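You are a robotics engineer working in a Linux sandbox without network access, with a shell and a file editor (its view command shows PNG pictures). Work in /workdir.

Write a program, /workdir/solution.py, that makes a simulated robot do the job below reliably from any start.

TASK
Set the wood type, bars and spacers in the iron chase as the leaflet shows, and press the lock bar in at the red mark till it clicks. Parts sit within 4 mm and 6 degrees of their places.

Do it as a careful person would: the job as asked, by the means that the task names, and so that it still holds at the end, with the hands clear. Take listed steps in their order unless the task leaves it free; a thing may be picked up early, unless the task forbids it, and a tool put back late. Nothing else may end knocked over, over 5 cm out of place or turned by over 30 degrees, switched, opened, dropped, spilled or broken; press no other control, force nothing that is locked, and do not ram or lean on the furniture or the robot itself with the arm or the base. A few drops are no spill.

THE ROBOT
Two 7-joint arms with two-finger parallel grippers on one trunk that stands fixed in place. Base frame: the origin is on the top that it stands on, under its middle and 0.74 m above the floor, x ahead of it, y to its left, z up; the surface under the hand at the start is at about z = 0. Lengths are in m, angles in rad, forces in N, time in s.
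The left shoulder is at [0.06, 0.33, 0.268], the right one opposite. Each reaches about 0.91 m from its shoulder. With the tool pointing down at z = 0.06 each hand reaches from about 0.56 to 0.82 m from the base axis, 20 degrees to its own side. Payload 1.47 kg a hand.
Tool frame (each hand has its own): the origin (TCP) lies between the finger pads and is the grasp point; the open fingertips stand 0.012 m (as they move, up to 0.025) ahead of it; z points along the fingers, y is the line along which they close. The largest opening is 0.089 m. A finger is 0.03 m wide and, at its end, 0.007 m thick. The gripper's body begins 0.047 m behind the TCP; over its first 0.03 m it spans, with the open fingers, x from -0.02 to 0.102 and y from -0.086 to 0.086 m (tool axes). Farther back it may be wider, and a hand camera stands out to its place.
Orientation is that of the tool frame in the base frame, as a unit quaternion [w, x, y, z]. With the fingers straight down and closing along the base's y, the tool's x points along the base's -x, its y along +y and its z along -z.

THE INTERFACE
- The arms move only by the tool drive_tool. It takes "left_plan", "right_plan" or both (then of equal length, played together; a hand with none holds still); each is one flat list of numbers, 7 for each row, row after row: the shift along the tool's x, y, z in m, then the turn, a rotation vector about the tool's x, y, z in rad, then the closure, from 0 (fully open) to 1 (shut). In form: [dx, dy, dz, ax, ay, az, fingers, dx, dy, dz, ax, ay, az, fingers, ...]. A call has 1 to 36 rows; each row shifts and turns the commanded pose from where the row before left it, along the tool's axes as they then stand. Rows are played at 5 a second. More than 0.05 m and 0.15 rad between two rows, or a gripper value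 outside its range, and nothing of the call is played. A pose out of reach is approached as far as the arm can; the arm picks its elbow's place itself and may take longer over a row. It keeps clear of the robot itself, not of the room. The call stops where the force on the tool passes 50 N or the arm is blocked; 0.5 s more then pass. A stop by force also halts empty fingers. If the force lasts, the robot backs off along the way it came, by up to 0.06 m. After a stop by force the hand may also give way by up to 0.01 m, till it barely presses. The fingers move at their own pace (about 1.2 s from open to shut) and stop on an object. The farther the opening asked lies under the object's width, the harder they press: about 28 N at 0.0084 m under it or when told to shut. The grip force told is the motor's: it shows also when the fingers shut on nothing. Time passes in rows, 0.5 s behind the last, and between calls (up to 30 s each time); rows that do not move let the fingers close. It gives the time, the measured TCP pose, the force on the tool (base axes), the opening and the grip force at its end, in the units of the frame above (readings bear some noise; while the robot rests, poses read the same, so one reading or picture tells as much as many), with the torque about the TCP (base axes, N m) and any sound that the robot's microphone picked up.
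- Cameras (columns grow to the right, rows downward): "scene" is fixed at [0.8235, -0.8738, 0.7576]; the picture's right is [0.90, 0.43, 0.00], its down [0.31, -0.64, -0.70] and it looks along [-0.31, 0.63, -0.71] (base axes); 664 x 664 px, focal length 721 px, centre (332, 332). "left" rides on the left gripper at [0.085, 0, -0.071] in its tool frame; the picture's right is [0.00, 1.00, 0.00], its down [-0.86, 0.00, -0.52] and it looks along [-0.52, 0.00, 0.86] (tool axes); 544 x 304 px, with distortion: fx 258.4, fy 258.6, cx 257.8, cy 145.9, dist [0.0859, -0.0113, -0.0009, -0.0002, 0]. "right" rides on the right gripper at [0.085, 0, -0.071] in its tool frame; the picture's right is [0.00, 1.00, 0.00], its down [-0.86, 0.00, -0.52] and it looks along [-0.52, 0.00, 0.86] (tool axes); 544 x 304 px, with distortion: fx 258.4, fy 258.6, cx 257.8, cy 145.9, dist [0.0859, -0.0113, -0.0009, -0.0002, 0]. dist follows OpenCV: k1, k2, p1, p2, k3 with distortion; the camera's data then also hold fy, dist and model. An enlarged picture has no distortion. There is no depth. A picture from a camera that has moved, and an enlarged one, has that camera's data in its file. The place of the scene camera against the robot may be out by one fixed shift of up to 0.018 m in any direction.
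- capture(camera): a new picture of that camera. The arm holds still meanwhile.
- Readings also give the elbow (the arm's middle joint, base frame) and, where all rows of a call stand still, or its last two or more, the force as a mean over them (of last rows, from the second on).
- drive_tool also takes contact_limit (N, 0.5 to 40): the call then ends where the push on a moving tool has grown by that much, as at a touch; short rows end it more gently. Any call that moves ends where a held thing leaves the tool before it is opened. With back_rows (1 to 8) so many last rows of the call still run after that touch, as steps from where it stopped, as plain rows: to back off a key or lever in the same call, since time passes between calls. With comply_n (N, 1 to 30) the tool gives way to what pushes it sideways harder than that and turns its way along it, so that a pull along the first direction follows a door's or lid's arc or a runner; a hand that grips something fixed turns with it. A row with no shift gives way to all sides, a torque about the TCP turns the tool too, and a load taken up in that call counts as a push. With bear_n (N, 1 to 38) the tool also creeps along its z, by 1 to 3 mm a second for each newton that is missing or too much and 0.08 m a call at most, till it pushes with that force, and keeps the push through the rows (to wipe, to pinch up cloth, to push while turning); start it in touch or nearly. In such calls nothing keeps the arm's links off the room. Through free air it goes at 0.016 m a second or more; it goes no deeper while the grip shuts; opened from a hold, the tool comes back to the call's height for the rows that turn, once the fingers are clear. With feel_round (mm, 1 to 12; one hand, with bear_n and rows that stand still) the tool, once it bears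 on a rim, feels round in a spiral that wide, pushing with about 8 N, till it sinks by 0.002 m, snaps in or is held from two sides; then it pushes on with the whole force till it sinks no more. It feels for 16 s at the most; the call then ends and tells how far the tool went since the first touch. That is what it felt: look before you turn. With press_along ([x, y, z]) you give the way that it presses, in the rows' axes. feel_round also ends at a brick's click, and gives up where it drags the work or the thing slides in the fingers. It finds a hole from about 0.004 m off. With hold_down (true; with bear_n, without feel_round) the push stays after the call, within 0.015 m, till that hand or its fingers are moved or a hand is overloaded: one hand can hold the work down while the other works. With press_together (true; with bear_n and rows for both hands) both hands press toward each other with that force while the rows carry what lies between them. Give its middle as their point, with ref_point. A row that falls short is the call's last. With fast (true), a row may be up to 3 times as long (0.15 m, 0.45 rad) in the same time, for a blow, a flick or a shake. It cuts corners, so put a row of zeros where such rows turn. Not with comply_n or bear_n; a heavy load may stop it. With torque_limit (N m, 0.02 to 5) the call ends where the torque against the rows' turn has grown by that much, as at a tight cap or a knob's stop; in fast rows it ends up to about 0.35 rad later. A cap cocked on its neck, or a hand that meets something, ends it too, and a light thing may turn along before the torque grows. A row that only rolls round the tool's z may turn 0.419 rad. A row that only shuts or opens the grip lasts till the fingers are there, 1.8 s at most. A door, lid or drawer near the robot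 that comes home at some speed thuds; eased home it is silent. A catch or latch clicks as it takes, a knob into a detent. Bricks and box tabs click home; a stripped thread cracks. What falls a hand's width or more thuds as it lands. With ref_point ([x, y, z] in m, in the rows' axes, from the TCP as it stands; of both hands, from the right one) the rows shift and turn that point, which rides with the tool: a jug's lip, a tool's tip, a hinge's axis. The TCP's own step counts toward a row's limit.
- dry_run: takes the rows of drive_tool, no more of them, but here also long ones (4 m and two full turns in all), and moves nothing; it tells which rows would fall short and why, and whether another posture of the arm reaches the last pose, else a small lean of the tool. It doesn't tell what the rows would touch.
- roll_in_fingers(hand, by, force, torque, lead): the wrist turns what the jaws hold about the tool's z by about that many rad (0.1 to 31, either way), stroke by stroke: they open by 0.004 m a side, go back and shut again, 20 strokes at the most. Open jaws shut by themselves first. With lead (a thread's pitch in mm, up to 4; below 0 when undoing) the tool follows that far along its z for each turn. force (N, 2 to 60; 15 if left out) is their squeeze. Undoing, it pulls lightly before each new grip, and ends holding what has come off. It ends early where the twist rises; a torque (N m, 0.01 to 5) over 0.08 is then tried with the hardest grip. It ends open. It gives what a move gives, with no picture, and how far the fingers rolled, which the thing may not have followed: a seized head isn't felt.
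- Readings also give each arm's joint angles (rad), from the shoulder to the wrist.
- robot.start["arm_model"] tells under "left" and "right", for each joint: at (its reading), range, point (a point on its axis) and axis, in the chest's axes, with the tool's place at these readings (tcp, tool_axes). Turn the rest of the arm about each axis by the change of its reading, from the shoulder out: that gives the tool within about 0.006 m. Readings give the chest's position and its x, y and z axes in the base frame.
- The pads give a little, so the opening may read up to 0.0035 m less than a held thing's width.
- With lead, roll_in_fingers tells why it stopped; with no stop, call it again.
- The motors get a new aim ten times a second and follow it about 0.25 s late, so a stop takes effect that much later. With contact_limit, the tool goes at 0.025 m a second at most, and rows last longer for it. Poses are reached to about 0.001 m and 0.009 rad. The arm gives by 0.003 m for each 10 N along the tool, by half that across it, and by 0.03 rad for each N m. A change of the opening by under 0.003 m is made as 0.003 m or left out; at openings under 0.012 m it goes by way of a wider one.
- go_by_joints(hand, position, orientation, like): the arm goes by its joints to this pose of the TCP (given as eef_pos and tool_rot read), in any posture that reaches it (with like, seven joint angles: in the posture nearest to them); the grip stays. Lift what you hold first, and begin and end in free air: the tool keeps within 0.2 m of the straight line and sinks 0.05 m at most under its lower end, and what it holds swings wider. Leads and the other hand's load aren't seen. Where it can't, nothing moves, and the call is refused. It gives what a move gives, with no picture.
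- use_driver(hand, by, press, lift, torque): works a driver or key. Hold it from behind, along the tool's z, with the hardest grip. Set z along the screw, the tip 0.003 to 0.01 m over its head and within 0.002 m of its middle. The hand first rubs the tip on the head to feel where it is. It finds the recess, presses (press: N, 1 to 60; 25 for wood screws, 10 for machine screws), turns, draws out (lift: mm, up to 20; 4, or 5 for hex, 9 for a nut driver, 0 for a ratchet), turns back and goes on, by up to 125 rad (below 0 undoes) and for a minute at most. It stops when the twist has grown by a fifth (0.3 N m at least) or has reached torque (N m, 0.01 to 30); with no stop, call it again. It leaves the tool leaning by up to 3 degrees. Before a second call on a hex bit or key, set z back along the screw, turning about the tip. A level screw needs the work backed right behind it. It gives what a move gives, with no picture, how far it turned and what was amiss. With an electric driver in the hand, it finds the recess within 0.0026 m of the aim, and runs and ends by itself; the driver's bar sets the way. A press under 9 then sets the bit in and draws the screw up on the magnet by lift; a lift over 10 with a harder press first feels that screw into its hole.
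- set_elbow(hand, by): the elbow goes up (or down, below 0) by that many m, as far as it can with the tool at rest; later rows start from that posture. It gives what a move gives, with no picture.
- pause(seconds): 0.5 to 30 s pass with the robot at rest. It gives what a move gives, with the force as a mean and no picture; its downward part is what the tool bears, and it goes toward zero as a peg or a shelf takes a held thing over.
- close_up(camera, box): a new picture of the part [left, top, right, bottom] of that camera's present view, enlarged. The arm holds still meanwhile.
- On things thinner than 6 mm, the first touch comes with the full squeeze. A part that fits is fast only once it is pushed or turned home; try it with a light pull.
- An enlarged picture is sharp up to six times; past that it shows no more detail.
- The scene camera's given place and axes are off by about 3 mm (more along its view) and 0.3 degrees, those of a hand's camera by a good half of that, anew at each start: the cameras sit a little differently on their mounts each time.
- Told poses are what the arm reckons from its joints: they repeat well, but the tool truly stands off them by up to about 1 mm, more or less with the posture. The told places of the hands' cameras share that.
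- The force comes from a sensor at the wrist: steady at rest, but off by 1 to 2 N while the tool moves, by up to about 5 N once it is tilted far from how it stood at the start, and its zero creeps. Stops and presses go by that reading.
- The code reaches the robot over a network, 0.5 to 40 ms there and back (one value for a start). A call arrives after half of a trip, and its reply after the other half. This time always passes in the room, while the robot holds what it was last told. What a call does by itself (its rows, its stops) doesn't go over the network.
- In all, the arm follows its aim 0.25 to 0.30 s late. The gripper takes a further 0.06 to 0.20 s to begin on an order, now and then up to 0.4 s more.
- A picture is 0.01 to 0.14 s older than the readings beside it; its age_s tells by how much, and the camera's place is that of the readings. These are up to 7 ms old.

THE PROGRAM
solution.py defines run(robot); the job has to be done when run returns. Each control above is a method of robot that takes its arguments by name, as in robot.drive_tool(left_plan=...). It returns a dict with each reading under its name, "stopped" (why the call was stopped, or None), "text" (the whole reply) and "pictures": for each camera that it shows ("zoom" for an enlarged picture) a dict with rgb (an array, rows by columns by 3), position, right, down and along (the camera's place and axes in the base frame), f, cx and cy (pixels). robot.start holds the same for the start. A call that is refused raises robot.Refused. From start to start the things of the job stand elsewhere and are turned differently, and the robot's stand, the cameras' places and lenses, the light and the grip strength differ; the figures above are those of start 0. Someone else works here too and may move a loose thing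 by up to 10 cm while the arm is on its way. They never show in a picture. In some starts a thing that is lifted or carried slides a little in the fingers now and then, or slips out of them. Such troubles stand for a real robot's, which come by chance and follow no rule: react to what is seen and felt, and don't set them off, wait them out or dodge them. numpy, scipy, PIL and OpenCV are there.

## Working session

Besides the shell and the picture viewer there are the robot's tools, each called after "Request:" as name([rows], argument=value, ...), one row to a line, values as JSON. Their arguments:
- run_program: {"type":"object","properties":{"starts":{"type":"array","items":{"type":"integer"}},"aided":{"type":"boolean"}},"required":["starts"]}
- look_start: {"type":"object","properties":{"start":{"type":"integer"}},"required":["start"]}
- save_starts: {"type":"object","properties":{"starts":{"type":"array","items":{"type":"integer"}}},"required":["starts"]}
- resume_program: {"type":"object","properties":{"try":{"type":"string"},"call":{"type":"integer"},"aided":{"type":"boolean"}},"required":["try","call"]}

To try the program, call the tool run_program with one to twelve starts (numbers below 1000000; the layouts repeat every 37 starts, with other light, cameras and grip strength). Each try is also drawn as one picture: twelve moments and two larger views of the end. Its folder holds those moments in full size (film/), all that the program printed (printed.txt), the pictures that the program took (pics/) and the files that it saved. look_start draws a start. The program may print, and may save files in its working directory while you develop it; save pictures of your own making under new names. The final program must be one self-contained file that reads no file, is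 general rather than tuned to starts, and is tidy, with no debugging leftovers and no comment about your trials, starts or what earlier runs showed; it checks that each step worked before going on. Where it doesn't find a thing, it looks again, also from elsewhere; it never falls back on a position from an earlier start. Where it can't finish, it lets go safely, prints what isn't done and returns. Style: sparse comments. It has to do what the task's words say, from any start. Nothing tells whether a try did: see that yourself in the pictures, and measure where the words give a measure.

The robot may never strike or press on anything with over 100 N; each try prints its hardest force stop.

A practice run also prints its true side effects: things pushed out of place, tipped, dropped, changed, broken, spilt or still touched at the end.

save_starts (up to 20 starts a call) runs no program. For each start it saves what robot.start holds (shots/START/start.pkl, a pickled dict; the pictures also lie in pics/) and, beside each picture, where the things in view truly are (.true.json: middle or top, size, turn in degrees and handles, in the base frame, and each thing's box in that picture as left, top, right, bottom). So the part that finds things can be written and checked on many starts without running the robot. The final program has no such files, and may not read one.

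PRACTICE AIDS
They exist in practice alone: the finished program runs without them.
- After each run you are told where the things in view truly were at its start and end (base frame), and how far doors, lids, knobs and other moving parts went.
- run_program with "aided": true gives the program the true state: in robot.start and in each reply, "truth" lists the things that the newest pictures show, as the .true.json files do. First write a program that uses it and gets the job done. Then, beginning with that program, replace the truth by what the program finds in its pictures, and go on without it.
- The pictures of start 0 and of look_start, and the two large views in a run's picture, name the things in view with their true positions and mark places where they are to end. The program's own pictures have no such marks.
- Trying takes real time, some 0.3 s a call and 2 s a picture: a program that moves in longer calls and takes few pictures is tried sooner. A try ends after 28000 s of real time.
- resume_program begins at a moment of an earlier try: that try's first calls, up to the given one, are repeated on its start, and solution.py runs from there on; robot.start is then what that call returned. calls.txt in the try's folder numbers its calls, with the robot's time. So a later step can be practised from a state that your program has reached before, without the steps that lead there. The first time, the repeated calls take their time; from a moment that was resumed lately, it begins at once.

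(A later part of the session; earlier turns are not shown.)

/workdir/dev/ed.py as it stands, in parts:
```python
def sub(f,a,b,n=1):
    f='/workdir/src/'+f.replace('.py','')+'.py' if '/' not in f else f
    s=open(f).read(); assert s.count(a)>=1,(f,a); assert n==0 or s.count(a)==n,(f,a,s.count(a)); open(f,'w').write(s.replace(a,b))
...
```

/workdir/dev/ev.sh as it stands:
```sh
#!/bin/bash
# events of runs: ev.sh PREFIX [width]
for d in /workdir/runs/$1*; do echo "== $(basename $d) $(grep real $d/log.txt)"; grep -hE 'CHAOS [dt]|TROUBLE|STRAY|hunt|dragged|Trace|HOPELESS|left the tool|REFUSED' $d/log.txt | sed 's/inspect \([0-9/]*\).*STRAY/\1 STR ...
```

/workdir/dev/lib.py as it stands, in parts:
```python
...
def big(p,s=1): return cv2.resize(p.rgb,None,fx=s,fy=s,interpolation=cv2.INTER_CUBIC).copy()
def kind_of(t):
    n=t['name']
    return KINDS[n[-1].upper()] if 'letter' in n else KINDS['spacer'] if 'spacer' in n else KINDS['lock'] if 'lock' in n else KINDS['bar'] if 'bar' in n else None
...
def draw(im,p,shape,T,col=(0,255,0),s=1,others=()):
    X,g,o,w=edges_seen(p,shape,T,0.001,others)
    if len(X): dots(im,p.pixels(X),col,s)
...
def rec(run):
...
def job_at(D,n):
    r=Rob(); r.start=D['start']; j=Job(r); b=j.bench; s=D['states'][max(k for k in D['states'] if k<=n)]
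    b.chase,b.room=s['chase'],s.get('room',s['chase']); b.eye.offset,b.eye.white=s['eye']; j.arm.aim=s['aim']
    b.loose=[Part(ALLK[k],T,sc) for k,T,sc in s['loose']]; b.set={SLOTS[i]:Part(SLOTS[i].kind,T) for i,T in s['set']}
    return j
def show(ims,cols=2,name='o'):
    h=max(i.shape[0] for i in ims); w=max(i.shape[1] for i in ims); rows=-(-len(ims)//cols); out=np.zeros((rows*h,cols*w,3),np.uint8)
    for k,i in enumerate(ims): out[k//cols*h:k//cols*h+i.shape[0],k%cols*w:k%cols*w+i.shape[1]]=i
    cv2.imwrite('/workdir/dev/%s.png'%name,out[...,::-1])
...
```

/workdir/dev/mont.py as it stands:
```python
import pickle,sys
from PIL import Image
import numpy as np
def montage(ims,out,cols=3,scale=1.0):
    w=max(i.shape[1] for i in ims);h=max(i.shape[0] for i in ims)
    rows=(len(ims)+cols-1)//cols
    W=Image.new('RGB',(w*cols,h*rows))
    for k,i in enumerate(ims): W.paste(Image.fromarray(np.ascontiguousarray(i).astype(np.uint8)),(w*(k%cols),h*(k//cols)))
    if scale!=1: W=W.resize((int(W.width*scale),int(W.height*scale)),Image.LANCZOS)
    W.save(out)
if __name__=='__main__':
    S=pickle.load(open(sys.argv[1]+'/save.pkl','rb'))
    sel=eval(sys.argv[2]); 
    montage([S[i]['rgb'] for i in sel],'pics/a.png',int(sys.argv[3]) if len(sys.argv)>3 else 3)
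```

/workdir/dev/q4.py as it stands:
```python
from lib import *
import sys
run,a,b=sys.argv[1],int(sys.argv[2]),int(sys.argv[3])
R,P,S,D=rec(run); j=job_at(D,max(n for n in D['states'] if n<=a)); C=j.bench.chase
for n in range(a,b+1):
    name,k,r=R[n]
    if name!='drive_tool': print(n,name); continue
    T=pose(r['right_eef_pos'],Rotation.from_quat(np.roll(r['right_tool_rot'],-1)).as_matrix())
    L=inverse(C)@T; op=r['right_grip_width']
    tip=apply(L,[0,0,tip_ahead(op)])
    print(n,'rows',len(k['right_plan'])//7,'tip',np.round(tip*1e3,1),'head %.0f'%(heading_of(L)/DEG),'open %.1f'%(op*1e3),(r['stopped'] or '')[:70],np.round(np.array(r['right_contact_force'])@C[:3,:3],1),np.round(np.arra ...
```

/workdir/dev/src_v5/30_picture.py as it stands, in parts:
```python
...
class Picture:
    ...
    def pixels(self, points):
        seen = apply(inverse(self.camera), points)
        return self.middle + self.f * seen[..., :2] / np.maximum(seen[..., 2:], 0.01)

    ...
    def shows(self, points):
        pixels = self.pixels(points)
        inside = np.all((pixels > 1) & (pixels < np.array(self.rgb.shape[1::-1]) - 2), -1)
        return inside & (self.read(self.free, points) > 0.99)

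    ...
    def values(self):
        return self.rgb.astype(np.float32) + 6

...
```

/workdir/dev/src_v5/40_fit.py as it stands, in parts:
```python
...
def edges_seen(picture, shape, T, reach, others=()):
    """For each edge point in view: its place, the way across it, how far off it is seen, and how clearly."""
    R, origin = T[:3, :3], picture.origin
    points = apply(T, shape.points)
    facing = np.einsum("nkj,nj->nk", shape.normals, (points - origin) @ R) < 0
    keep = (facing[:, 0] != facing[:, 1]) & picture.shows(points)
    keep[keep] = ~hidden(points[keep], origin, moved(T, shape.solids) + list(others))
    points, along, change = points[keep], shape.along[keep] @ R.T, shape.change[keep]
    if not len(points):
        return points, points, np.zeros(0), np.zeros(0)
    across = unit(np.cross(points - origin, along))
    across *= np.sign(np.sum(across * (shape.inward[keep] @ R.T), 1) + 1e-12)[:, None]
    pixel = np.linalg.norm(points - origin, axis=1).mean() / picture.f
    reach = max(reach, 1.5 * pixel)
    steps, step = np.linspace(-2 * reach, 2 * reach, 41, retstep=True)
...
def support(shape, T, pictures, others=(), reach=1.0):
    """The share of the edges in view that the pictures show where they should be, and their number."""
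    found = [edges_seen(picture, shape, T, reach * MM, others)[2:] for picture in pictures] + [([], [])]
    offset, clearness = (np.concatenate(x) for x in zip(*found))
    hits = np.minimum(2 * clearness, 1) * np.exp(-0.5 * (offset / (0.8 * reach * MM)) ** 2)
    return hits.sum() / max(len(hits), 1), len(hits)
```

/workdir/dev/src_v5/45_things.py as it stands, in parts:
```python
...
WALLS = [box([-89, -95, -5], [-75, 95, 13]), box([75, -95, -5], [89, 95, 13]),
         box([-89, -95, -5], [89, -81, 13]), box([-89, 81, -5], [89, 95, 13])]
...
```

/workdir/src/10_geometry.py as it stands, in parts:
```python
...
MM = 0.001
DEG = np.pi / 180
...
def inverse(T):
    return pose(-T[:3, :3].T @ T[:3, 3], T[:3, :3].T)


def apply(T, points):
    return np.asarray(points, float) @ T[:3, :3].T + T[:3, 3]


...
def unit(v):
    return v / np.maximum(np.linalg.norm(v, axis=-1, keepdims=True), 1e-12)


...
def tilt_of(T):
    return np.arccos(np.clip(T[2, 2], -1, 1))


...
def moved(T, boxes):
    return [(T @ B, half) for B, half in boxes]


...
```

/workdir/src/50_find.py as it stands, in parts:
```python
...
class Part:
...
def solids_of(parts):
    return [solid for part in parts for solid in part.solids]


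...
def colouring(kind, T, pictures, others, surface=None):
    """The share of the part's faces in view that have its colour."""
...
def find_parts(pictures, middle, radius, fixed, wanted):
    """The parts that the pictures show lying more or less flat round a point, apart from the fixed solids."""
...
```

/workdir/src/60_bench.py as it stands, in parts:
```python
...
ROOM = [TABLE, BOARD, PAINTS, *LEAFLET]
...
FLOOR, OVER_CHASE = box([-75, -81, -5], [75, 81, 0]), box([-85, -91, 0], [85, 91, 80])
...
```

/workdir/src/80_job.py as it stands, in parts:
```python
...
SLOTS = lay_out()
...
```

```bash
cd /workdir/dev; grep -n -B8 -A4 "passed its limit" ../runs/027_start53/log.txt | cut -c1-200;  OMP_NUM_THREADS=1 python3 q4.py 027_start53 372 379; cat chaos.py
```

```text
114-   #357 lower TROUBLE the O met something in the chase
115-      #360 drive cont=3.0 row 13 touch  [-0.3, 0.1, 1.1]
116-   #362 released [ 250.7 -244.5   -3.4] [-0.1 -0.  -0. ]
117-   #362 staged [ 250.  -245.    -2.5] [0. 0. 0.]
118-   #366 inspect 5/5 P(-1.0,-0.2,0.0|0.93) TRUE-EST [ 0.1 -0.  -0. ] yaw 0 tilt 0 
119-#366 recovered
120-#370 t=745 SLOT 5 O(250,-244,-2 t0 0.80) loose 10 TRUE-EST [0.4 0.3 0.1] yaw -0 tilt 0
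121-   #376 picked O open 63 width 45.0 read 44.9 lean 0 TRUE-EST [0.5 0.2 0.1] yaw 0 tilt 0
122:      #377 drive  row 15 (right hand): the force on the tool passed its limit at 50 N (the readings are from after the stop)  [-0.4, 0.1, 0.3]
123-   CHAOS drop O row 13 at [45.8 29.1 64.7]
124-   #378 lower TROUBLE the hand was stopped on its way
125-   #383 hunt O 16.3s O(42,-8,13 t90 0.45) TRUE-EST [ 1.1 -0.4 -0.9] yaw -1 tilt 90
126-#383 round [45.8 29.   0.1] 9 bar(-207,-115,4 t0 0.76) D(231,99,7 t0 0.80) lock(230,-88,6 t0 0.71) U(-416,48,-1 t90 0.83) bar(-230,-37,4 t0 0.88) I(-348,-5,7 t0 0.84) S(-129,108,7 t0 0.83) T(139,1
372 close_up
373 rows 1 tip [ 253.9 -244.3   30.1] head 0 open 62.8  [-0.1 -0.1  0.5] [ 0.01 -0.04  0.01]
374 rows 11 tip [ 254.1 -244.1    0.4] head -0 open 62.8  [ 0.  -0.3  0.5] [ 0.03 -0.01  0.01]
375 rows 1 tip [ 254.1 -244.    -2.6] head -0 open 44.9  [-0.3 -0.   0.7] [ 0.   -0.07  0.02]
376 rows 4 tip [ 253.7 -244.2   27.3] head 0 open 44.9  [ 0.1 -0.1  0.2] [ 0.   -0.01  0.01]
377 rows 15 tip [45.9 29.1 43.3] head -0 open 56.9 stopped in row 15 (right hand): the force on the tool passed its limit [-0.4 -0.2  0.3] [ 0.04 -0.06  0.02]
378 rows 1 tip [45.8 29.  40.1] head -0 open 32.9  [-0.3 -0.3  0.5] [ 0.06 -0.06  0.01]
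379 rows 3 tip [45.9 29.1 70.6] head -0 open 32.9  [-0.2 -0.4  0.4] [ 0.04 -0.05  0.02]

# ================= chaos (dev only): the robot itself drops parts and takes set ones out
CH = dict(rng=None, drops=None, outs=None, n=0, live=False)
def chaos_init(j):
    if CH['rng'] is None:
        rng = CH['rng'] = np.random.default_rng(int(j.robot.start['pictures']['right']['rgb'].sum()) + SEED)
        CH['drops'] = set(rng.choice(18, DROPS, replace=False).tolist())
        ks = sorted(rng.choice(np.arange(4, 16), OUTS, replace=False).tolist())
        CH['outs'] = {k: int(rng.choice([i for i in range(k - 1) if SLOTS[i].kind.letter] + ([0] if k == 4 else [7] if k in (9, 10, 11) else []))) for k in ks}
        log('CHAOS', CH['drops'], CH['outs'])
_travel = Bench.travel
def travel(b, goal, **kw):
    j = JOB[0]; arm = j.arm
    if b.held and not CH['live'] and b.near_chase(goal[:3, 3], 0):
        CH['n'] += 1
        if CH['n'] - 1 in CH['drops']:
            real = j.robot.drive_tool
            def once(**k):
                del j.robot.drive_tool
                rows = np.array(k['right_plan']).reshape(-1, 7); cut = int(CH['rng'].integers(0, len(rows))); shut = rows[0, 6]
                rows = rows[:cut + 3].copy(); rows[cut:, 6] = 1 - (j.width + 0.012) / OPEN
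                real(right_plan=rows.ravel().tolist())
                r = dict(real(right_plan=[0.0] * 6 + [float(shut)])); r['stopped'] = 'chaos'
                log('   CHAOS drop', b.held.kind.name, 'row', cut, 'at', apply(inverse(b.room), np.array(r['right_eef_pos'])) * 1e3)
                return r
            j.robot.drive_tool = once
    return _travel(b, goal, **kw)
Bench.travel = travel
def take_out(j, i):
    b, arm, slot = j.bench, j.arm, SLOTS[i]; part = b.set[slot]; kind = slot.kind; rng = CH['rng']
    top = part.T @ pose([0.055 * kind.long, 0, 0])
    w = kind.size[1]; tips = (14.0 if i == 0 else 5 if kind.long else 18.3) * MM
    if i == 7: tips = 24.5 * MM; return log('   CHAOS skipped')
    tool = pose(np.r_[top[:2, 3], b.chase[2, 3] + tips + tip_ahead(w)], pointing_down(b.nearer(heading_of(b.chase))))
    arm.fingers(w + 8 * MM); b.travel(shifted(tool, 0.03 * UP)); arm.creep(tool); arm.fingers(w - 12 * MM)
    arm.line(shifted(tool, 0.035 * UP), step=0.005)
    n = len(b.set)
    spot = [0, -0.055, 0.002] if n <= 8 and (kind.long or rng.random() < 0.6) else [rng.uniform(-.08, .08), -0.16, -0.012]
    goal = pose(apply(b.chase, spot) + (tips + tip_ahead(w)) * UP + (tool[:3, 3] - part.place) * [1, 1, 0], turn(rng.uniform(-.5, .5) * UP * (not kind.long)) @ tool[:3, :3])
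    arm.line(pose(np.r_[goal[:2, 3], arm.aim[2, 3]], goal[:3, :3])); arm.creep(goal); arm.fingers(w + 6 * MM); arm.line(shifted(goal, 0.05 * UP))
    log('   CHAOS took out', i, kind.name, 'with', n, 'set, to', np.array(spot) * 1e3)
_fill = Job.fill
def fill(j, slot):
    chaos_init(j); k = SLOTS.index(slot)
    if k in CH['outs'] and len(j.bench.set) == k:
        CH['live'] = True; take_out(j, CH['outs'].pop(k)); CH['live'] = False
    return _fill(j, slot)
Job.fill = fill
```

```bash
cd /workdir/dev; ./ev.sh 031 150
```

```text
== 031_start38 real 2172 s
 CHAOS drop bar row 3 at [129.7 5.8 61. ]
 #51 lower TROUBLE the hand was stopped on its way
 #124 hunt N 4.8s N(319,49,7 t0 0.62) [-0.8 -0. -0.2] yaw 0 tilt 0
 CHAOS took out 2 N with 5 set, to [ -42.9 -160. -12. ]
 CHAOS drop O row 25 at [46.1 28.1 64.5]
 #237 lower TROUBLE the hand was stopped on its way
 #242 hunt O 14.0s O(49,31,13 t90 0.50) [-0.8 -0.4 -1.2] yaw 39 tilt 90
 #246 4/5 STRAY N(-40,41,12 t0 0.28)
 #250 hunt N 8.7s N(-44,-160,-3 t0 0.79) [-0. -0. -0.2] yaw 0 tilt 0
 #250 hunt O 3.7s O(49,32,13 t90 0.55) [-0.1 -1.6 -1.2] yaw -57 tilt 90
 #258 hunt O 16.6s O(50,31,13 t90 0.51) [-1.2 -0.3 -1.2] yaw 13 tilt 90
 #358 hunt spacer 4.3s spacer(251,-91,26 t46 0.47) [-24. 122.1 -22.4] yaw -54 tilt 0
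 CHAOS drop spacer row 1 at [180.7 30.6 64.9]
 #382 lower TROUBLE the hand was stopped on its way
 CHAOS drop bar row 3 at [-113.8 -18.8 62. ]
 #431 lower TROUBLE the hand was stopped on its way
 #436 hunt U 5.7s U(-270,109,6 t0 0.75) [ 0.7 -0.6 -0.2] yaw -1 tilt 0
 CHAOS drop bar row 1 at [-172.7 -85.6 62.6]
 #476 lower TROUBLE the hand was stopped on its way
 CHAOS drop bar row 9 at [ 2.5 -2.9 61.4]
 #493 lower TROUBLE the hand was stopped on its way
 #560 hunt O 3.2s O(251,-246,-1 t90 0.64) [-0.9 1.5 -1.1] yaw 80 tilt 90
 #577 hunt O 2.8s O(250,-246,-1 t90 0.54) [-0.2 1.6 -1.1] yaw -3 tilt 90
 #611 hunt O 2.9s O(250,-245,-1 t90 0.53) [-0.2 -0. -1.1] yaw -5 tilt 90
 #647 hunt O 4.9s O(250,-247,-1 t90 0.51) [-0.4 2.8 -1.1] yaw 2 tilt 90
 #663 hunt I 1.9s I(-270,39,7 t0 0.61) [-0.8 -0.2 -0.2] yaw -0 tilt 0
 #671 hunt O 3.1s O(252,-245,-1 t90 0.66) [-1.7 0.1 -1.1] yaw -38 tilt 90
 #688 hunt O 2.7s O(247,-245,-1 t90 0.46) [ 2.5 0.8 -1.1] yaw 33 tilt 90
 #696 hunt O 4.9s O(250,-245,-1 t90 0.70) [-0.4 0.2 -1.1] yaw -12 tilt 90
 #718 hunt O 2.5s O(148,-246,-1 t90 0.65) [ 2.1 1.6 -1.1] yaw -3 tilt 90
 #726 hunt O 5.3s O(151,-244,-1 t90 0.70) [-0.7 0.1 -1.1] yaw -17 tilt 90
 CHAOS drop I row 3 at [-156.6 5.2 64.4]
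 #776 lower TROUBLE the hand was stopped on its way
 #781 hunt I 2.3s I(-208,21,2 t90 0.58) [-0.2 -1.1 -0.7] yaw -5 tilt 90
== 031_start40 real 1639 s
 CHAOS drop bar row 4 at [103.8 16.6 61.7]
 #51 lower TROUBLE the hand was stopped on its way
 CHAOS drop bar row 19 at [-43.2 38.2 62.5]
 #72 lower TROUBLE the hand was stopped on its way
 CHAOS drop N row 3 at [ 168.9 -164.3 64.4]
 #173 lower TROUBLE the hand was stopped on its way
 #236 hunt U 20.9s U(-355,-28,6 t180 0.66) [-1.8 -1.2 0.2] yaw 0 tilt 0
 CHAOS took out 4 P with 6 set, to [ 62.1 -160. -12. ]
 #302 touch_top TROUBLE the spacer is no longer where it was
 CHAOS drop spacer row 9 at [ 89.6 -36.2 65.2]
 #337 lower TROUBLE the hand was stopped on its way
 #343 hunt spacer 4.0s spacer(130,-126,1 t16 0.77) [-1. 1.6 0.2] yaw 1 tilt 160
 #348 3/6 STRAY E(-17,40,12 t0 0.32) P(12,40,12 t0 0.21) O(39,41,12 t0 0.10)
 #352 hunt P 3.5s P(62,-160,-2 t0 0.51) [-0.2 0.4 0.2] yaw -2 tilt 0
 CHAOS drop P row 20 at [ 53.9 -16.3 64.9]
 #420 lower TROUBLE the hand was stopped on its way
 #425 hunt P 3.6s P(79,-43,25 t0 0.71) [-0.4 0.8 0.1] yaw -0 tilt 0
 #433 hunt spacer 4.5s spacer(128,-125,3 t21 0.88) [-0.3 -0.2 -0.9] yaw -1 tilt 160
 CHAOS drop spacer row 5 at [ 191.6 -115.6 63.3]
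 #532 lower TROUBLE the hand was stopped on its way
 CHAOS drop O row 15 at [-54.3 -34.2 64.1]
 #626 lower TROUBLE the hand was stopped on its way
== 031_start44 real 2105 s
 CHAOS drop bar row 3 at [99.5 16.7 62.8]
 #51 lower TROUBLE the hand was stopped on its way
 CHAOS drop E row 18 at [-86.3 34.2 64.9]
 #159 lower TROUBLE the hand was stopped on its way
 #164 hunt E 4.6s E(-132,67,7 t90 0.59) [-1. -0.5 0.3] yaw 55 tilt 90
 #164 hunt T 5.0s T(-132,66,7 t90 0.62) [291. -34.8 -0.5] yaw 79 tilt 0
 #172 hunt E 3.5s T(161,31,7 t0 0.75) [-1.3 0.4 0.4] yaw 1 tilt 0
 #184 hunt E 3.3s E(-131,67,7 t90 0.56) [-1.5 -1.2 0.3] yaw 80 tilt 90
 #316 drive row 5 (right hand): the held thing left the tool [-0.7, 0.4, 0.0]
 #316 pick TROUBLE the spacer slipped from the fingers
 #345 pick TROUBLE the spacer is no longer where it was
 #358 pick TROUBLE the spacer is no longer where it was
 #369 pick TROUBLE the spacer is no longer where it was
 CHAOS drop spacer row 11 at [86.3 6.5 64.2]
 #391 lower TROUBLE the hand was stopped on its way
 #396 hunt spacer 4.3s spacer(114,-36,16 t33 0.94) [-0.8 0.5 -1.2] yaw -0 tilt 33
 #424 pick TROUBLE the spacer is no longer where it was
 CHAOS drop spacer row 10 at [ 69.4 -15. 63.8]
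 #445 lower TROUBLE the hand was stopped on its way
 #488 pick TROUBLE the fingers met something at the spacer
 CHAOS took out 5 O with 7 set, to [ 29.3 -160. -12. ]
 CHAOS drop bar row 7 at [-51.5 -11.1 62. ]
 #547 lower TROUBLE the hand was stopped on its way
 #557 5/7 STRAY P(9,41,12 t0 0.26) O(40,42,12 t0 0.32)
 #561 hunt O 3.2s O(31,-162,-3 t0 0.77) [-1.2 1.6 0.4] yaw 0 tilt 0
 CHAOS drop O row 10 at [-54.4 -33.9 62.7]
 #725 lower TROUBLE the hand was stopped on its way
 #779 drive row 11 (right hand): the held thing left the tool [-0.8, 0.6, 1.1]
 #779 lower TROUBLE the hand was stopped on its way
 CHAOS drop I row 6 at [-27.3 -34.3 64.1]
 #812 lower TROUBLE the hand was stopped on its way
== 031_start47 real 3037 s
 #76 touch_top TROUBLE the spacer is no longer where it was
 CHAOS drop P row 12 at [-40.7 22.9 64.6]
 #178 lower TROUBLE the hand was stopped on its way
 #183 hunt P 11.3s P(-60,-10,23 t159 0.64) [-1.2 -1.4 -0.5] yaw -79 tilt 87
 #183 hunt O 14.7s O(-229,31,6 t0 0.58) [ 0.9 -0.2 0.6] yaw 0 tilt 0
 #195 hunt P 28.1s P(-61,-13,24 t92 0.61) [-0.6 0.8 -1.4] yaw 13 tilt 87
 #195 hunt O 19.2s O(-61,-13,23 t92 0.54) [-167.4 43.4 -15.7] yaw 14 tilt 0
 #199 hunt P 9.9s P(-60,-10,24 t155 0.63) [-1.5 -2. -2.1] yaw -82 tilt 87
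 #199 hunt O 9.6s O(-229,31,6 t0 0.64) [ 0.6 -0.3 0.6] yaw 0 tilt 0
 #207 hunt P 17.1s P(-61,-13,23 t92 0.58) [-0.5 1. -0.9] yaw 14 tilt 87
 #209 pick TROUBLE the P is no longer where it was
 #214 hunt P 7.1s P(-61,-8,22 t96 0.73) [-0.6 -4.1 0.6] yaw -7 tilt 87
 #228 hunt P 13.6s P(-61,-13,21 t93 0.55) [-0.2 0.9 0.9] yaw 18 tilt 87
 CHAOS drop P row 4 at [ 34.9 -109.3 65.2]
 #252 lower TROUBLE the hand was stopped on its way
 CHAOS drop P row 10 at [ 39.5 -131. 63.7]
 #274 lower TROUBLE the hand was stopped on its way
 CHAOS drop O row 3 at [-187. 30.3 64. ]
 #322 lower TROUBLE the hand was stopped on its way
 CHAOS drop O row 18 at [-7. 29.8 67.6]
 #339 lower TROUBLE the hand was stopped on its way
 #352 3/5 STRAY N(-41,41,12 t0 0.49) E(-14,40,12 t0 0.35)
 #356 hunt E 9.9s U(-223,115,6 t0 0.75) [0.8 0.1 0.6] yaw 2 tilt 0
 #369 dragged N(-16,-21,12 t0 0.77)
 #396 dragged P(35,-0,12 t0 0.73)
 #438 3/4 STRAY P(7,40,12 t0 0.54)
 #537 hunt O 7.4s O(297,120,7 t0 0.81) [-0.8 -0.3 0.6] yaw -2 tilt 0
 CHAOS drop spacer row 4 at [99.8 28. 65.4]
 #549 lower TROUBLE the hand was stopped on its way
 #587 pick TROUBLE the fingers missed the spacer
 #603 pick TROUBLE the fingers missed the spacer
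 #618 pick TROUBLE the fingers met something at the spacer
 CHAOS took out 3 E with 7 set, to [ 0. -55. 2.]
 #699 hunt I 5.2s S(-158,78,6 t0 0.69) [0.8 0.5 0.6] yaw -1 tilt 0
 CHAOS drop bar row 10 at [ 2.6 -2.2 62.5]
 #711 lower TROUBLE the hand was stopped on its way
 #720 5/7 STRAY N(-40,44,12 t0 0.07) E(-12,41,12 t0 0.40)
 #781 lower TROUBLE the N met something in the chase
 #811 lower TROUBLE the N met something in the chase
 #820 hunt I 3.4s I(-281,17,2 t90 0.71) [ 6.8 -0.7 5.1] yaw -30 tilt 0
 #839 lower TROUBLE the N met something in the chase
== 031_start51 real 2245 s
 CHAOS drop bar row 2 at [154.3 -5.3 62.7]
 #52 lower TROUBLE the hand was stopped on its way
 CHAOS drop bar row 6 at [30.5 47.5 60.6]
 #69 lower TROUBLE the hand was stopped on its way
 CHAOS drop N row 9 at [-31.6 28.4 66.1]
 #183 lower TROUBLE the hand was stopped on its way
 CHAOS drop E row 7 at [-234.6 85.4 65.4]
 #231 lower TROUBLE the hand was stopped on its way
 CHAOS drop E row 17 at [-37.9 36.9 64.8]
 #248 lower TROUBLE the hand was stopped on its way
 #253 hunt E 7.1s E(-117,95,6 t180 0.73) [2.2 0.3 0.4] yaw 1 tilt 180
 #400 pick TROUBLE the fingers met something at the spacer
 #414 pick TROUBLE the fingers met something at the spacer
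 #428 pick TROUBLE the fingers met something at the spacer
 CHAOS took out 2 N with 8 set, to [ 0. -55. 2.]
 #548 8/9 STRAY N(-41,40,12 t0 0.30)
 #600 drive row 1 (right hand): the held thing left the tool [1.6, -0.8, 1.6]
 CHAOS drop N row 15 at [-31. 28.6 65. ]
 #600 lower TROUBLE the hand was stopped on its way
 #605 hunt N 7.8s N(-40,35,30 t52 0.62) [-0.2 -1.9 -0.6] yaw -1 tilt 51
 CHAOS drop D row 7 at [36.7 -5.4 64.6]
 #747 lower TROUBLE the hand was stopped on its way
 #752 hunt D 3.0s D(128,27,9 t90 0.49) [ 1.2 -0.5 -1.7] yaw -73 tilt 180
 #764 hunt D 4.6s D(129,26,7 t180 0.68) [0.1 0.8 0.4] yaw 0 tilt 180
 #814 hunt D 5.5s D(49,-246,-0 t90 0.67) [0.7 1.5 0.3] yaw -28 tilt 90
 #829 hunt D 3.0s D(50,-245,-0 t90 0.60) [-0.6 0.7 0.3] yaw -22 tilt 90
 #889 hunt D 2.6s D(50,-246,-0 t90 0.72) [0.1 1.2 0.3] yaw -4 tilt 90
== 031_start52 real 1696 s
 CHAOS drop N row 6 at [ 52. -99.4 65. ]
 #126 lower TROUBLE the hand was stopped on its way
 CHAOS drop E row 4 at [-147.2 68. 63.5]
 #187 lower TROUBLE the hand was stopped on its way
 #212 hunt E 6.1s E(-271,106,7 t90 0.70) [ 1.4 -0.4 0.3] yaw 84 tilt 90
 CHAOS took out 4 P with 6 set, to [ -27.7 -160. -12. ]
 #330 pick TROUBLE the fingers met something at the spacer
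 #344 pick TROUBLE the fingers met something at the spacer
 #401 6/7 STRAY P(12,42,12 t0 0.46)
 CHAOS drop bar row 7 at [ 2.7 -2.2 61.7]
 #471 lower TROUBLE the hand was stopped on its way
 CHAOS drop bar row 4 at [ 2.6 -2.4 62.3]
 #496 lower TROUBLE the hand was stopped on its way
 CHAOS drop I row 0 at [-304.7 47. 64.3]
 #574 lower TROUBLE the hand was stopped on its way
 CHAOS drop I row 8 at [-82.5 -18. 65.5]
 #591 lower TROUBLE the hand was stopped on its way
 CHAOS drop U row 14 at [-53.7 4.4 63.7]
 #666 lower TROUBLE the hand was stopped on its way
 #672 hunt U 2.9s U(-101,19,19 t43 0.80) [ 0.5 0.3 -1. ] yaw 1 tilt 42
```

```bash
cd /workdir/runs; show(){ echo "== $1"; awk -v a=$2 -v b=$3 '{ if (match($0,/#[0-9]+/)) { n=substr($0,RSTART+1,RLENGTH-1)+0; if (n>=a && n<=b) print } }' $1/log.txt | sed -E 's/ (bar|lock|[A-Z])\([^)]*\)//g' | cut -c1-200; }; show 031_start44 300 385; show 031_start51 385 445; show 031_start52 315 360
```

```text
== 031_start44
   #302 inspect 6/6 TRUE-EST [-1.3  0.2  0.3] yaw 0 tilt 0 
#306 t=550 SLOT 6 spacer(243,22,4 t0 0.89) loose 10 TRUE-EST [-0.7  1.1  0.4] yaw 0 tilt 0
      #309 drive cont=3.0 row 24 touch  [-0.8, 0.6, 0.8]
   #309 touched spacer -0.4 TRUE-EST [-0.7  1.1  0.4] yaw 0 tilt 0
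      #316 drive  row 5 (right hand): the held thing left the tool  [-0.7, 0.4, 0.0]
   #316 pick TROUBLE the spacer slipped from the fingers
#321 round [255.5  26.9   0.1] 10 spacer(243,21,4 t0 0.85)
#321 recovered
#325 t=587 SLOT 6 spacer(243,21,4 t0 0.87) loose 10 TRUE-EST [-1.3  1.5  0.4] yaw -0 tilt 0
      #328 drive cont=3.0 row 23 touch  [-0.8, 0.5, 0.7]
   #328 touched spacer -0.1 TRUE-EST [-1.3  1.5  0.4] yaw -0 tilt 0
   #335 picked spacer open 47 width 21.0 read 20.8 lean 0 TRUE-EST [-1.1  1.4  0.4] yaw 0 tilt 0
      #337 drive cont=3.0 row 12 touch  [-0.7, 0.7, 0.4]
   #339 released [ 250.8 -244.    -5.5] [-0.  -0.1 90.3]
   #339 staged [ 250.  -245.    -5.5] [ 0.  0. 90.]
#343 t=625 SLOT 6 spacer(250,-245,12 t78 0.90) loose 10 TRUE-EST [ -0.9   1.8 -17.2] yaw -89 tilt 0
   #345 pick TROUBLE the spacer is no longer where it was
#351 round [ 249.6 -208.9    0.1] 10 spacer(249,-244,-5 t0 0.91)
#351 recovered
#355 t=651 SLOT 6 spacer(252,-241,12 t96 0.86) loose 10 TRUE-EST [ -2.9  -1.8 -17.3] yaw -90 tilt 0
   #358 pick TROUBLE the spacer is no longer where it was
#363 round [ 250.2 -200.2    0.1] 10 spacer(250,-244,-6 t0 0.90)
#363 recovered
#367 t=674 SLOT 6 spacer(250,-245,12 t78 0.88) loose 10 TRUE-EST [ -1.    1.6 -17. ] yaw -88 tilt 0
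   #369 pick TROUBLE the spacer is no longer where it was
#375 round [ 250.3 -208.8    0.1] 10 spacer(249,-244,-5 t0 0.92)
#375 recovered
#379 t=701 SLOT 6 spacer(250,-244,-6 t0 0.82) loose 10 TRUE-EST [-0.2  1.2  0.4] yaw 1 tilt 0
      #382 drive cont=3.0 row 24 touch  [-0.4, 0.3, 0.6]
   #382 touched spacer -0.1 TRUE-EST [-0.2  1.2  0.4] yaw 1 tilt 0
== 031_start51
   #386 pushed 5 back [-0.6  1.3] opening 0
      #388 go_by    [0.3, 0.2, -1.2]
   #391 inspect 6/6 TRUE-EST [0.3 0.3 0.3] yaw 0 tilt 0 
#395 t=724 SLOT 6 spacer(236,42,21 t96 0.86) loose 10 TRUE-EST [ -2.6  -2.4 -17.4] yaw -90 tilt 0
      #399 drive cont=4.0 row 10 touch  [0.2, 0.2, -0.3]
   #400 pick TROUBLE the fingers met something at the spacer
#405 round [234.9  39.9   0.1] 10 spacer(234,40,4 t0 0.84)
#405 recovered
#409 t=747 SLOT 6 spacer(236,42,21 t96 0.86) loose 10 TRUE-EST [ -2.6  -2.7 -17.3] yaw -90 tilt 0
      #413 drive cont=4.0 row 10 touch  [0.8, -0.3, -0.5]
   #414 pick TROUBLE the fingers met something at the spacer
#419 round [235.1  39.6   0.1] 10 spacer(234,40,4 t0 0.86)
#419 recovered
#423 t=773 SLOT 6 spacer(237,41,21 t96 0.86) loose 10 TRUE-EST [ -2.9  -1.7 -17.1] yaw 90 tilt 0
      #427 drive cont=4.0 row 11 touch  [0.6, 0.2, -1.0]
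   #428 pick TROUBLE the fingers met something at the spacer
#433 round [234.8  40.8   0.1] 10 spacer(234,40,4 t0 0.84)
#433 recovered
#437 t=796 SLOT 6 spacer(234,40,4 t0 0.79) loose 10 TRUE-EST [-0.5 -0.5  0.4] yaw -0 tilt 0
      #440 drive cont=3.0 row 24 touch  [-0.4, -0.1, 1.2]
   #440 touched spacer -0.0 TRUE-EST [-0.5 -0.5  0.4] yaw -0 tilt 0
== 031_start52
      #316 drive  row 1 (right hand): the force on the tool passed its limit at 50 N (the readings are from after the stop)  [-0.6, -0.1, 2.1]
#325 t=587 SLOT 6 spacer(212,50,21 t97 0.86) loose 10 TRUE-EST [ -0.8  -2.5 -16.9] yaw 90 tilt 0
      #329 drive cont=4.0 row 11 touch  [-0.2, 0.0, 0.7]
   #330 pick TROUBLE the fingers met something at the spacer
#335 round [212.9  52.    0.1] 10 spacer(211,48,4 t0 0.87)
#335 recovered
#339 t=618 SLOT 6 spacer(212,50,20 t97 0.86) loose 10 TRUE-EST [ -0.8  -2.6 -16.6] yaw 90 tilt 0
      #343 drive cont=4.0 row 10 touch  [0.2, -0.5, 0.1]
   #344 pick TROUBLE the fingers met something at the spacer
#350 round [212.7  50.9   0.1] 10 spacer(211,48,4 t0 0.77)
#350 recovered
#355 t=659 SLOT 6 spacer(211,48,3 t0 0.84) loose 10 TRUE-EST [0.2 0.  0.4] yaw 0 tilt 0
      #358 drive cont=3.0 row 24 touch  [-0.2, -0.4, 0.2]
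   #358 touched spacer -0.2 TRUE-EST [0.2 0.  0.4] yaw 0 tilt 0
```

```bash
cd /workdir/dev; cat k5.py; cat > s3.py <<'E'
from lib import *
import sys
ims=[]
for run,n in (('031_start51',395),('031_start44',343)):
    R,P,S,D=rec(run); j=job_at(D,n); b=j.bench
    L=[l for l in D['looks'] if l['n']==n][0]
    pics=[P[k] for k in sorted(P) if k<=n][-L['count']:]
    middle=np.r_[L['target'][:2], max(b.chase[2,3]+15*MM, L['target'][2]+8*MM)]
    fixed=b.fixed+solids_of(b.set.values())
    wanted=lambda points:(apply(inverse(b.room), points)[..., 1] < 0.18) & (np.abs(points - middle).max(-1) < 0.22)
    parts=[p for p in find_parts(pics,middle,0.22,fixed,wanted) if p.kind.name=='spacer']
    for p in parts: print(run,np.round(apply(inverse(b.room),p.place)*1e3),tilt_of(p.T)/DEG,p.score,support(p.kind.shape,p.T,pics),colouring(p.kind,p.T,pics,[]))
    for pic in pics:
        im=big(pic,3)
        for p in parts: draw(im,pic,p.kind.shape,p.T,(255,0,0),3)
        c=pic.pixels(parts[0].place)*3; x,y=int(np.clip(c[0]-200,0,im.shape[1]-400)),int(np.clip(c[1]-200,0,im.shape[0]-400))
        ims.append(im[y:y+400,x:x+400])
show(ims,4)
E
OMP_NUM_THREADS=1 python3 s3.py
```

```text
# replay whole looks: k5.py RUN FROM TO
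from lib import *
import lib
run,a,b_=sys.argv[1],int(sys.argv[2]),int(sys.argv[3])
R,P,S,D=rec(run); j=job_at(D,a); b=j.bench; b.surveyed=True
TR=[(i,t) for i,(n,k,r) in R.items() for t in r.get('truth') or []]
def txt(p,n):
    c=[t for i,t in TR if abs(i-n)<4 and kind_of(t) is p.kind]; t=min(c,key=lambda t:np.linalg.norm(t['centre']-p.place)) if c else None
    return '%s%s t%.0f %.2f'%(p.kind.name,np.round(apply(inverse(b.room),p.place)*1e3).astype(int),tilt_of(p.T)/DEG,p.score)+(' err %.0f t%d'%(np.linalg.norm(t['centre']-p.place)*1e3,t['tilt']) if t else ' ?')
_h=lib.hunt; _b=Search.best
def bp(s):
    r=_b(s); print("      seed",np.round(apply(inverse(b.room),s.point)*1e3),[round(s.merit_of(x)) for x in r]); return r
def h(kind,*x):
    t=time.time(); r=_h(kind,*x); print('    hunt',kind.name,'%.1fs'%(time.time()-t),txt(r,L['n']) if r else None); return r
lib.hunt=h; Search.best=bp
ims=[]
for L in D['looks']:
    if not a<=L['n']<=b_: continue
    pics=[P[i] for i in sorted(P) if i<=L['n']][-L['count']:] if L['count'] else []
    b.chase=L['chase']; b.set={SLOTS[i]:Part(SLOTS[i].kind,T) for i,T in L['set']}; b.two_views=lambda *x:pics
    if len(sys.argv)>4: b.loose=[p for p in b.loose if p.kind.name!=sys.argv[4]]
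    print('look',L['n'],np.round(apply(inverse(b.room),L['target'])*1e3)); old=list(b.loose); b.look(L["target"],[0],L['distance'])
    new=[p for p in b.loose if p not in old]; print('   odd',[txt(p,L['n']) for p in new if p.score<0.8 or tilt_of(p.T)>0.01],'wanting',[k.name for k in b.wanting(0.62)])
    for p in pics:
        im=big(p,1)
        for q in new: wire(im,p,q.solids,(0,255,0) if q.score>0.62 else (255,0,0))
        ims.append(im)
if ims: show(ims[:6],2)
031_start51 [236.  42.  21.] 96.19325015367164 0.856930092772242 (np.float64(0.840379962093286), 188) 0.9795918367346939
031_start44 [ 250. -245.   12.] 78.04575898121213 0.8961839319926693 (np.float64(0.8425111321944242), 188) 0.9795918367346939
```

View /workdir/dev/o.png

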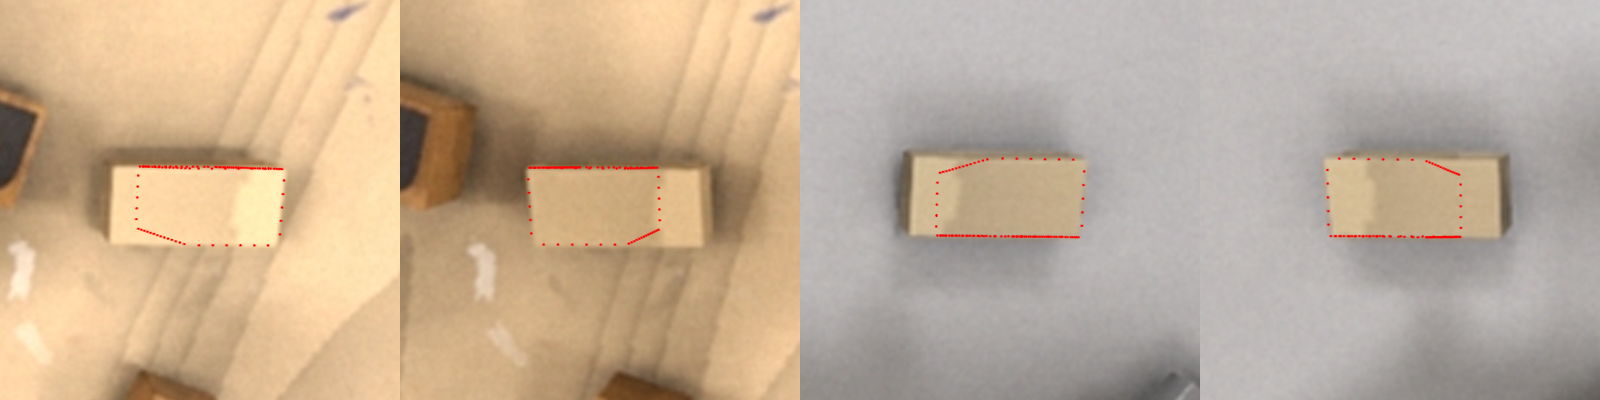

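```bash
cd /workdir/dev; cat n9.py; cat ed.py; cp -r ../src src_v6; grep -n "edges_seen" ../src/*.py lib.py hook.py
```

```text
# detector regression on recorded looks: n9.py RUNPREFIX.. ; false parts and misses
from lib import *
import os, multiprocessing as mp
cv2.setNumThreads(1)
EVERY=int(os.environ.get('EVERY',3))
def go(run):
    R,P,S,D=rec(os.path.basename(run)); out=[]; tot=miss=0; t0=time.time(); cnt=0
    for L in D['looks'][::EVERY]:
        if not L['count']: continue
        pics=[P[i] for i in sorted(P) if i<=L['n']][-L['count']:]; TR=[t for p in pics for t in p.truth or [] if kind_of(t)]
        fixed=moved(L['room'],ROOM)+moved(L['chase'],[FLOOR,*WALLS])+solids_of(Part(SLOTS[i].kind,T) for i,T in L['set'])
        target=L['target']; middle=np.r_[target[:2],max(L['chase'][2,3]+15*MM,target[2]+8*MM)]; cnt+=1
        found=find_parts(pics,middle,L['distance'],fixed,lambda x:(apply(inverse(L['room']),x)[...,1]<0.18)&(np.abs(x-middle).max(-1)<L['distance']))
        for p in found:
            d=min([np.linalg.norm(t['centre']-p.place) for t in TR if kind_of(t) is p.kind] or [9]); tot+=1
            end=p.kind.name=='spacer' and abs(p.T[2,1])>0.7
            if (d>0.006 and p.score>0.6 and all(q.shows(p.place[None])[0] for q in pics)) or end: out.append('%d %s%s%s t%.0f %.2f d%.0f'%(L['n'],p.kind.name,' END' if end else '',np.round(apply(inverse(L['room']),p.place)*1e3).astype(int),tilt_of(p.T)/DEG,p.score,d*1e3))
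        for p in pics:
            for a in ('layers','values','free','rays'): p.__dict__.pop(a,0)
    return '%s looks %d parts %d %.1fs: %s'%(os.path.basename(run),cnt,tot,(time.time()-t0)/cnt,'; '.join(out))
runs=[r for a in sys.argv[1:] for r in sorted(glob.glob('/workdir/runs/%s*'%a))]
with mp.Pool(2) as p:
    for s in p.imap(go,runs): print(s,flush=True)
def sub(f,a,b,n=1):
    f='/workdir/src/'+f.replace('.py','')+'.py' if '/' not in f else f
    s=open(f).read(); assert s.count(a)>=1,(f,a); assert n==0 or s.count(a)==n,(f,a,s.count(a)); open(f,'w').write(s.replace(a,b))
def between(f,a,b,new):
    f='/workdir/src/'+f.replace('.py','')+'.py' if '/' not in f else f
    s=open(f).read(); i=s.index(a); j=s.index(b,i) if b else len(s); open(f,'w').write(s[:i]+new+s[j:])
../src/40_fit.py:41:def edges_seen(picture, shape, T, reach, others=()):
../src/40_fit.py:87:        points, across, offset, clearness = edges_seen(picture, shape, at, reach * MM)
../src/40_fit.py:114:            points, across, offset, clearness = edges_seen(picture, shape, T, reach * MM, others)
../src/40_fit.py:125:    found = [edges_seen(picture, shape, T, reach * MM, others)[2:] for picture in pictures] + [([], [])]
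lib.py:24:    X,g,o,w=edges_seen(p,shape,T,0.001,others)
```

```bash
cd /workdir/dev; cat > s4.py <<'E'
# spacer detection on recorded close looks
from lib import *
import os, multiprocessing as mp
cv2.setNumThreads(1)
def go(run):
    R,P,S,D=rec(os.path.basename(run)); out=[]; good=[]
    for L in D['looks']:
        if not L['count']: continue
        pics=[P[i] for i in sorted(P) if i<=L['n']][-L['count']:]; TR={t['name']:t for p in pics for t in p.truth or [] if kind_of(t)}
        setp=[Part(SLOTS[i].kind,T) for i,T in L['set']]
        target=L['target']; middle=np.r_[target[:2],max(L['chase'][2,3]+15*MM,target[2]+8*MM)]
        sp=[t for t in TR.values() if 'spacer' in t['name'] and np.linalg.norm((t['centre']-target)[:2])<0.07 and not any(np.linalg.norm(p.place-t['centre'])<0.006 for p in setp)]
        if not sp: continue
        fixed=moved(L['room'],ROOM)+moved(L['chase'],[FLOOR,*WALLS])+solids_of(setp)
        found=[p for p in find_parts(pics,middle,L['distance'],fixed,lambda x:(apply(inverse(L['room']),x)[...,1]<0.18)&(np.abs(x-middle).max(-1)<L['distance'])) if p.kind.name=='spacer']
        for t in sp:
            c=[p for p in found if np.linalg.norm(t['centre']-p.place)<0.035]
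            if not c: out.append('%d MISS t%d'%(L['n'],t['tilt'])); continue
            p=c[0]; d=np.linalg.norm(t['centre']-p.place)*1e3
            if d<4 and t['tilt'] in (0,180): good.append(p.score)
            else: out.append('%d %s d%.0f t%.0f/%d %.2f'%(L['n'],'ok' if d<4 else 'BAD',d,tilt_of(p.T)/DEG,t['tilt'],p.score))
        for p in found:
            if min(np.linalg.norm(t['centre']-p.place) for t in TR.values() if 'spacer' in t['name'])>0.035: out.append('%d GHOST t%.0f %.2f'%(L['n'],tilt_of(p.T)/DEG,p.score))
        for p in pics:
            for a in ('layers','values','free','rays'): p.__dict__.pop(a,0)
    return '%s good %d min %.2f mean %.2f: %s'%(os.path.basename(run),len(good),min(good or [0]),np.mean(good or [0]),'; '.join(out))
runs=[r for a in sys.argv[1:] for r in sorted(glob.glob('/workdir/runs/%s*'%a))]
with mp.Pool(2) as p:
    for s in p.imap(go,runs): print(s,flush=True)
E
time OMP_NUM_THREADS=1 python3 s4.py 028 029 030 031
```

```text
028_start39 good 5 min 0.81 mean 0.83: 30 GHOST t0 0.87; 42 GHOST t0 0.90; 329 ok d1 t90/90 0.84; 349 ok d1 t90/90 0.83; 365 ok d1 t90/90 0.82; 412 MISS t90; 428 ok d1 t90/90 0.81
028_start42 good 2 min 0.77 mean 0.79: 43 GHOST t0 0.89
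028_start45 good 2 min 0.79 mean 0.83: 
028_start48 good 1 min 0.81 mean 0.81: 
028_start50 good 2 min 0.78 mean 0.82: 30 GHOST t0 0.83; 116 GHOST t0 0.91; 388 BAD d17 t96/180 0.86
028_start53 good 3 min 0.84 mean 0.86: 30 GHOST t0 0.81; 44 GHOST t0 0.84; 358 BAD d18 t96/0 0.86; 375 MISS t0
029_start37 good 5 min 0.87 mean 0.89: 31 GHOST t0 0.84; 54 GHOST t0 0.89
029_start39 good 7 min 0.79 mean 0.82: 30 GHOST t0 0.85; 42 GHOST t0 0.86
029_start54 good 4 min 0.90 mean 0.92: 31 GHOST t0 0.80; 43 GHOST t0 0.89; 326 BAD d17 t97/0 0.87
029_start55 good 6 min 0.80 mean 0.85: 30 GHOST t0 0.87; 42 GHOST t0 0.88; 290 BAD d17 t97/0 0.90
030_start54 good 0 min 0.00 mean 0.00: 
031_start38 good 6 min 0.74 mean 0.80: 31 GHOST t0 0.78; 43 GHOST t0 0.88; 64 GHOST t0 0.91; 358 MISS t0
031_start40 good 6 min 0.83 mean 0.87: 31 GHOST t0 0.90; 43 GHOST t0 0.90; 460 ok d1 t17/160 0.86; 506 ok d1 t21/160 0.89
031_start44 good 13 min 0.80 mean 0.87: 43 GHOST t0 0.86; 343 BAD d17 t78/0 0.90; 355 BAD d18 t96/0 0.86; 367 BAD d17 t78/0 0.88; 396 MISS t33; 408 MISS t33; 422 BAD d17 t96/0 0.86; 450 ok d1 t90/90 0.80; 463 ok d1 t90/90 0.80; 483 BAD d17 t78/0 0.89; 483 GHOST t90 0.70
031_start47 good 9 min 0.72 mean 0.82: 30 GHOST t0 0.85; 44 GHOST t0 0.88; 579 BAD d17 t97/180 0.89; 596 BAD d18 t97/180 0.89; 612 BAD d17 t97/180 0.86; 627 BAD d24 t97/180 0.88
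031_start51 good 5 min 0.79 mean 0.83: 30 GHOST t0 0.90; 395 BAD d18 t96/0 0.86; 409 BAD d18 t96/0 0.86; 423 BAD d17 t96/0 0.86
031_start52 good 6 min 0.77 mean 0.82: 30 GHOST t0 0.78; 325 BAD d17 t97/0 0.86; 339 BAD d17 t97/0 0.86
real	1m33.431s
user	2m59.914s
sys	0m1.587s
```

```bash
cd /workdir/dev; sed -i "s/TR={t\['name'\]:t for/TR={(t['name'],round(t['centre'][0],2),round(t['centre'][1],2)):t for/" s4.py
python3 - <<'E'
from ed import *
sub('40_fit','''    keep = (facing[:, 0] != facing[:, 1]) & picture.shows(points)
''','''    end_on = np.abs(np.sum(unit(points - origin) @ R * shape.along, 1)) > 0.9
    keep = (facing[:, 0] != facing[:, 1]) & ~end_on & picture.shows(points)
''')
E
time OMP_NUM_THREADS=1 python3 s4.py 028 029 031
```

```text
028_start39 good 5 min 0.84 mean 0.86: 311 BAD d17 t91/0 0.92; 329 ok d1 t90/90 0.93; 349 ok d1 t90/90 0.85; 365 ok d1 t90/90 0.86; 412 ok d1 t90/90 0.79; 428 ok d1 t90/90 0.86
028_start42 good 7 min 0.80 mean 0.86: 
028_start45 good 4 min 0.79 mean 0.83: 73 GHOST t75 0.85; 348 BAD d18 t91/0 0.95
028_start48 good 2 min 0.85 mean 0.87: 
028_start50 good 8 min 0.81 mean 0.87: 89 ok d2 t21/22 0.91; 101 MISS t22; 141 BAD d17 t97/0 0.95
028_start53 good 4 min 0.84 mean 0.87: 73 GHOST t90 0.74; 358 BAD d18 t91/0 0.89; 375 MISS t0
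029_start37 good 8 min 0.86 mean 0.89: 358 BAD d18 t92/0 0.96
029_start39 good 4 min 0.82 mean 0.86: 72 BAD d18 t90/0 0.86; 298 BAD d17 t92/0 0.96; 319 BAD d17 t91/0 0.97; 344 BAD d17 t91/0 0.88
029_start54 good 8 min 0.88 mean 0.91: 
029_start55 good 9 min 0.82 mean 0.88: 306 BAD d18 t86/0 0.96
031_start38 good 5 min 0.73 mean 0.83: 43 GHOST t0 0.70; 93 BAD d19 t96/0 0.97; 370 BAD d19 t91/0 0.90; 391 BAD d18 t91/0 0.91
031_start40 good 6 min 0.85 mean 0.90: 299 BAD d18 t91/0 0.96; 460 ok d1 t17/160 0.90; 506 ok d2 t21/160 0.90
031_start44 good 14 min 0.84 mean 0.89: 343 BAD d17 t86/0 0.92; 355 BAD d17 t97/0 0.94; 367 BAD d17 t86/0 0.97; 396 MISS t33; 408 MISS t33; 422 BAD d17 t97/0 0.96; 433 BAD d16 t97/0 0.95; 450 ok d1 t90/90 0.80; 463 ok d1 t90/90 0.87; 483 GHOST t90 0.70
031_start47 good 14 min 0.77 mean 0.84: 81 GHOST t90 0.75; 537 BAD d18 t92/0 0.93; 612 BAD d18 t97/180 0.95; 699 MISS t0; 790 MISS t0; 820 MISS t0; 848 MISS t0
031_start51 good 9 min 0.80 mean 0.84: 
031_start52 good 8 min 0.77 mean 0.84: 373 BAD d17 t86/0 0.96
real	2m9.259s
user	4m5.030s
sys	0m1.513s
```

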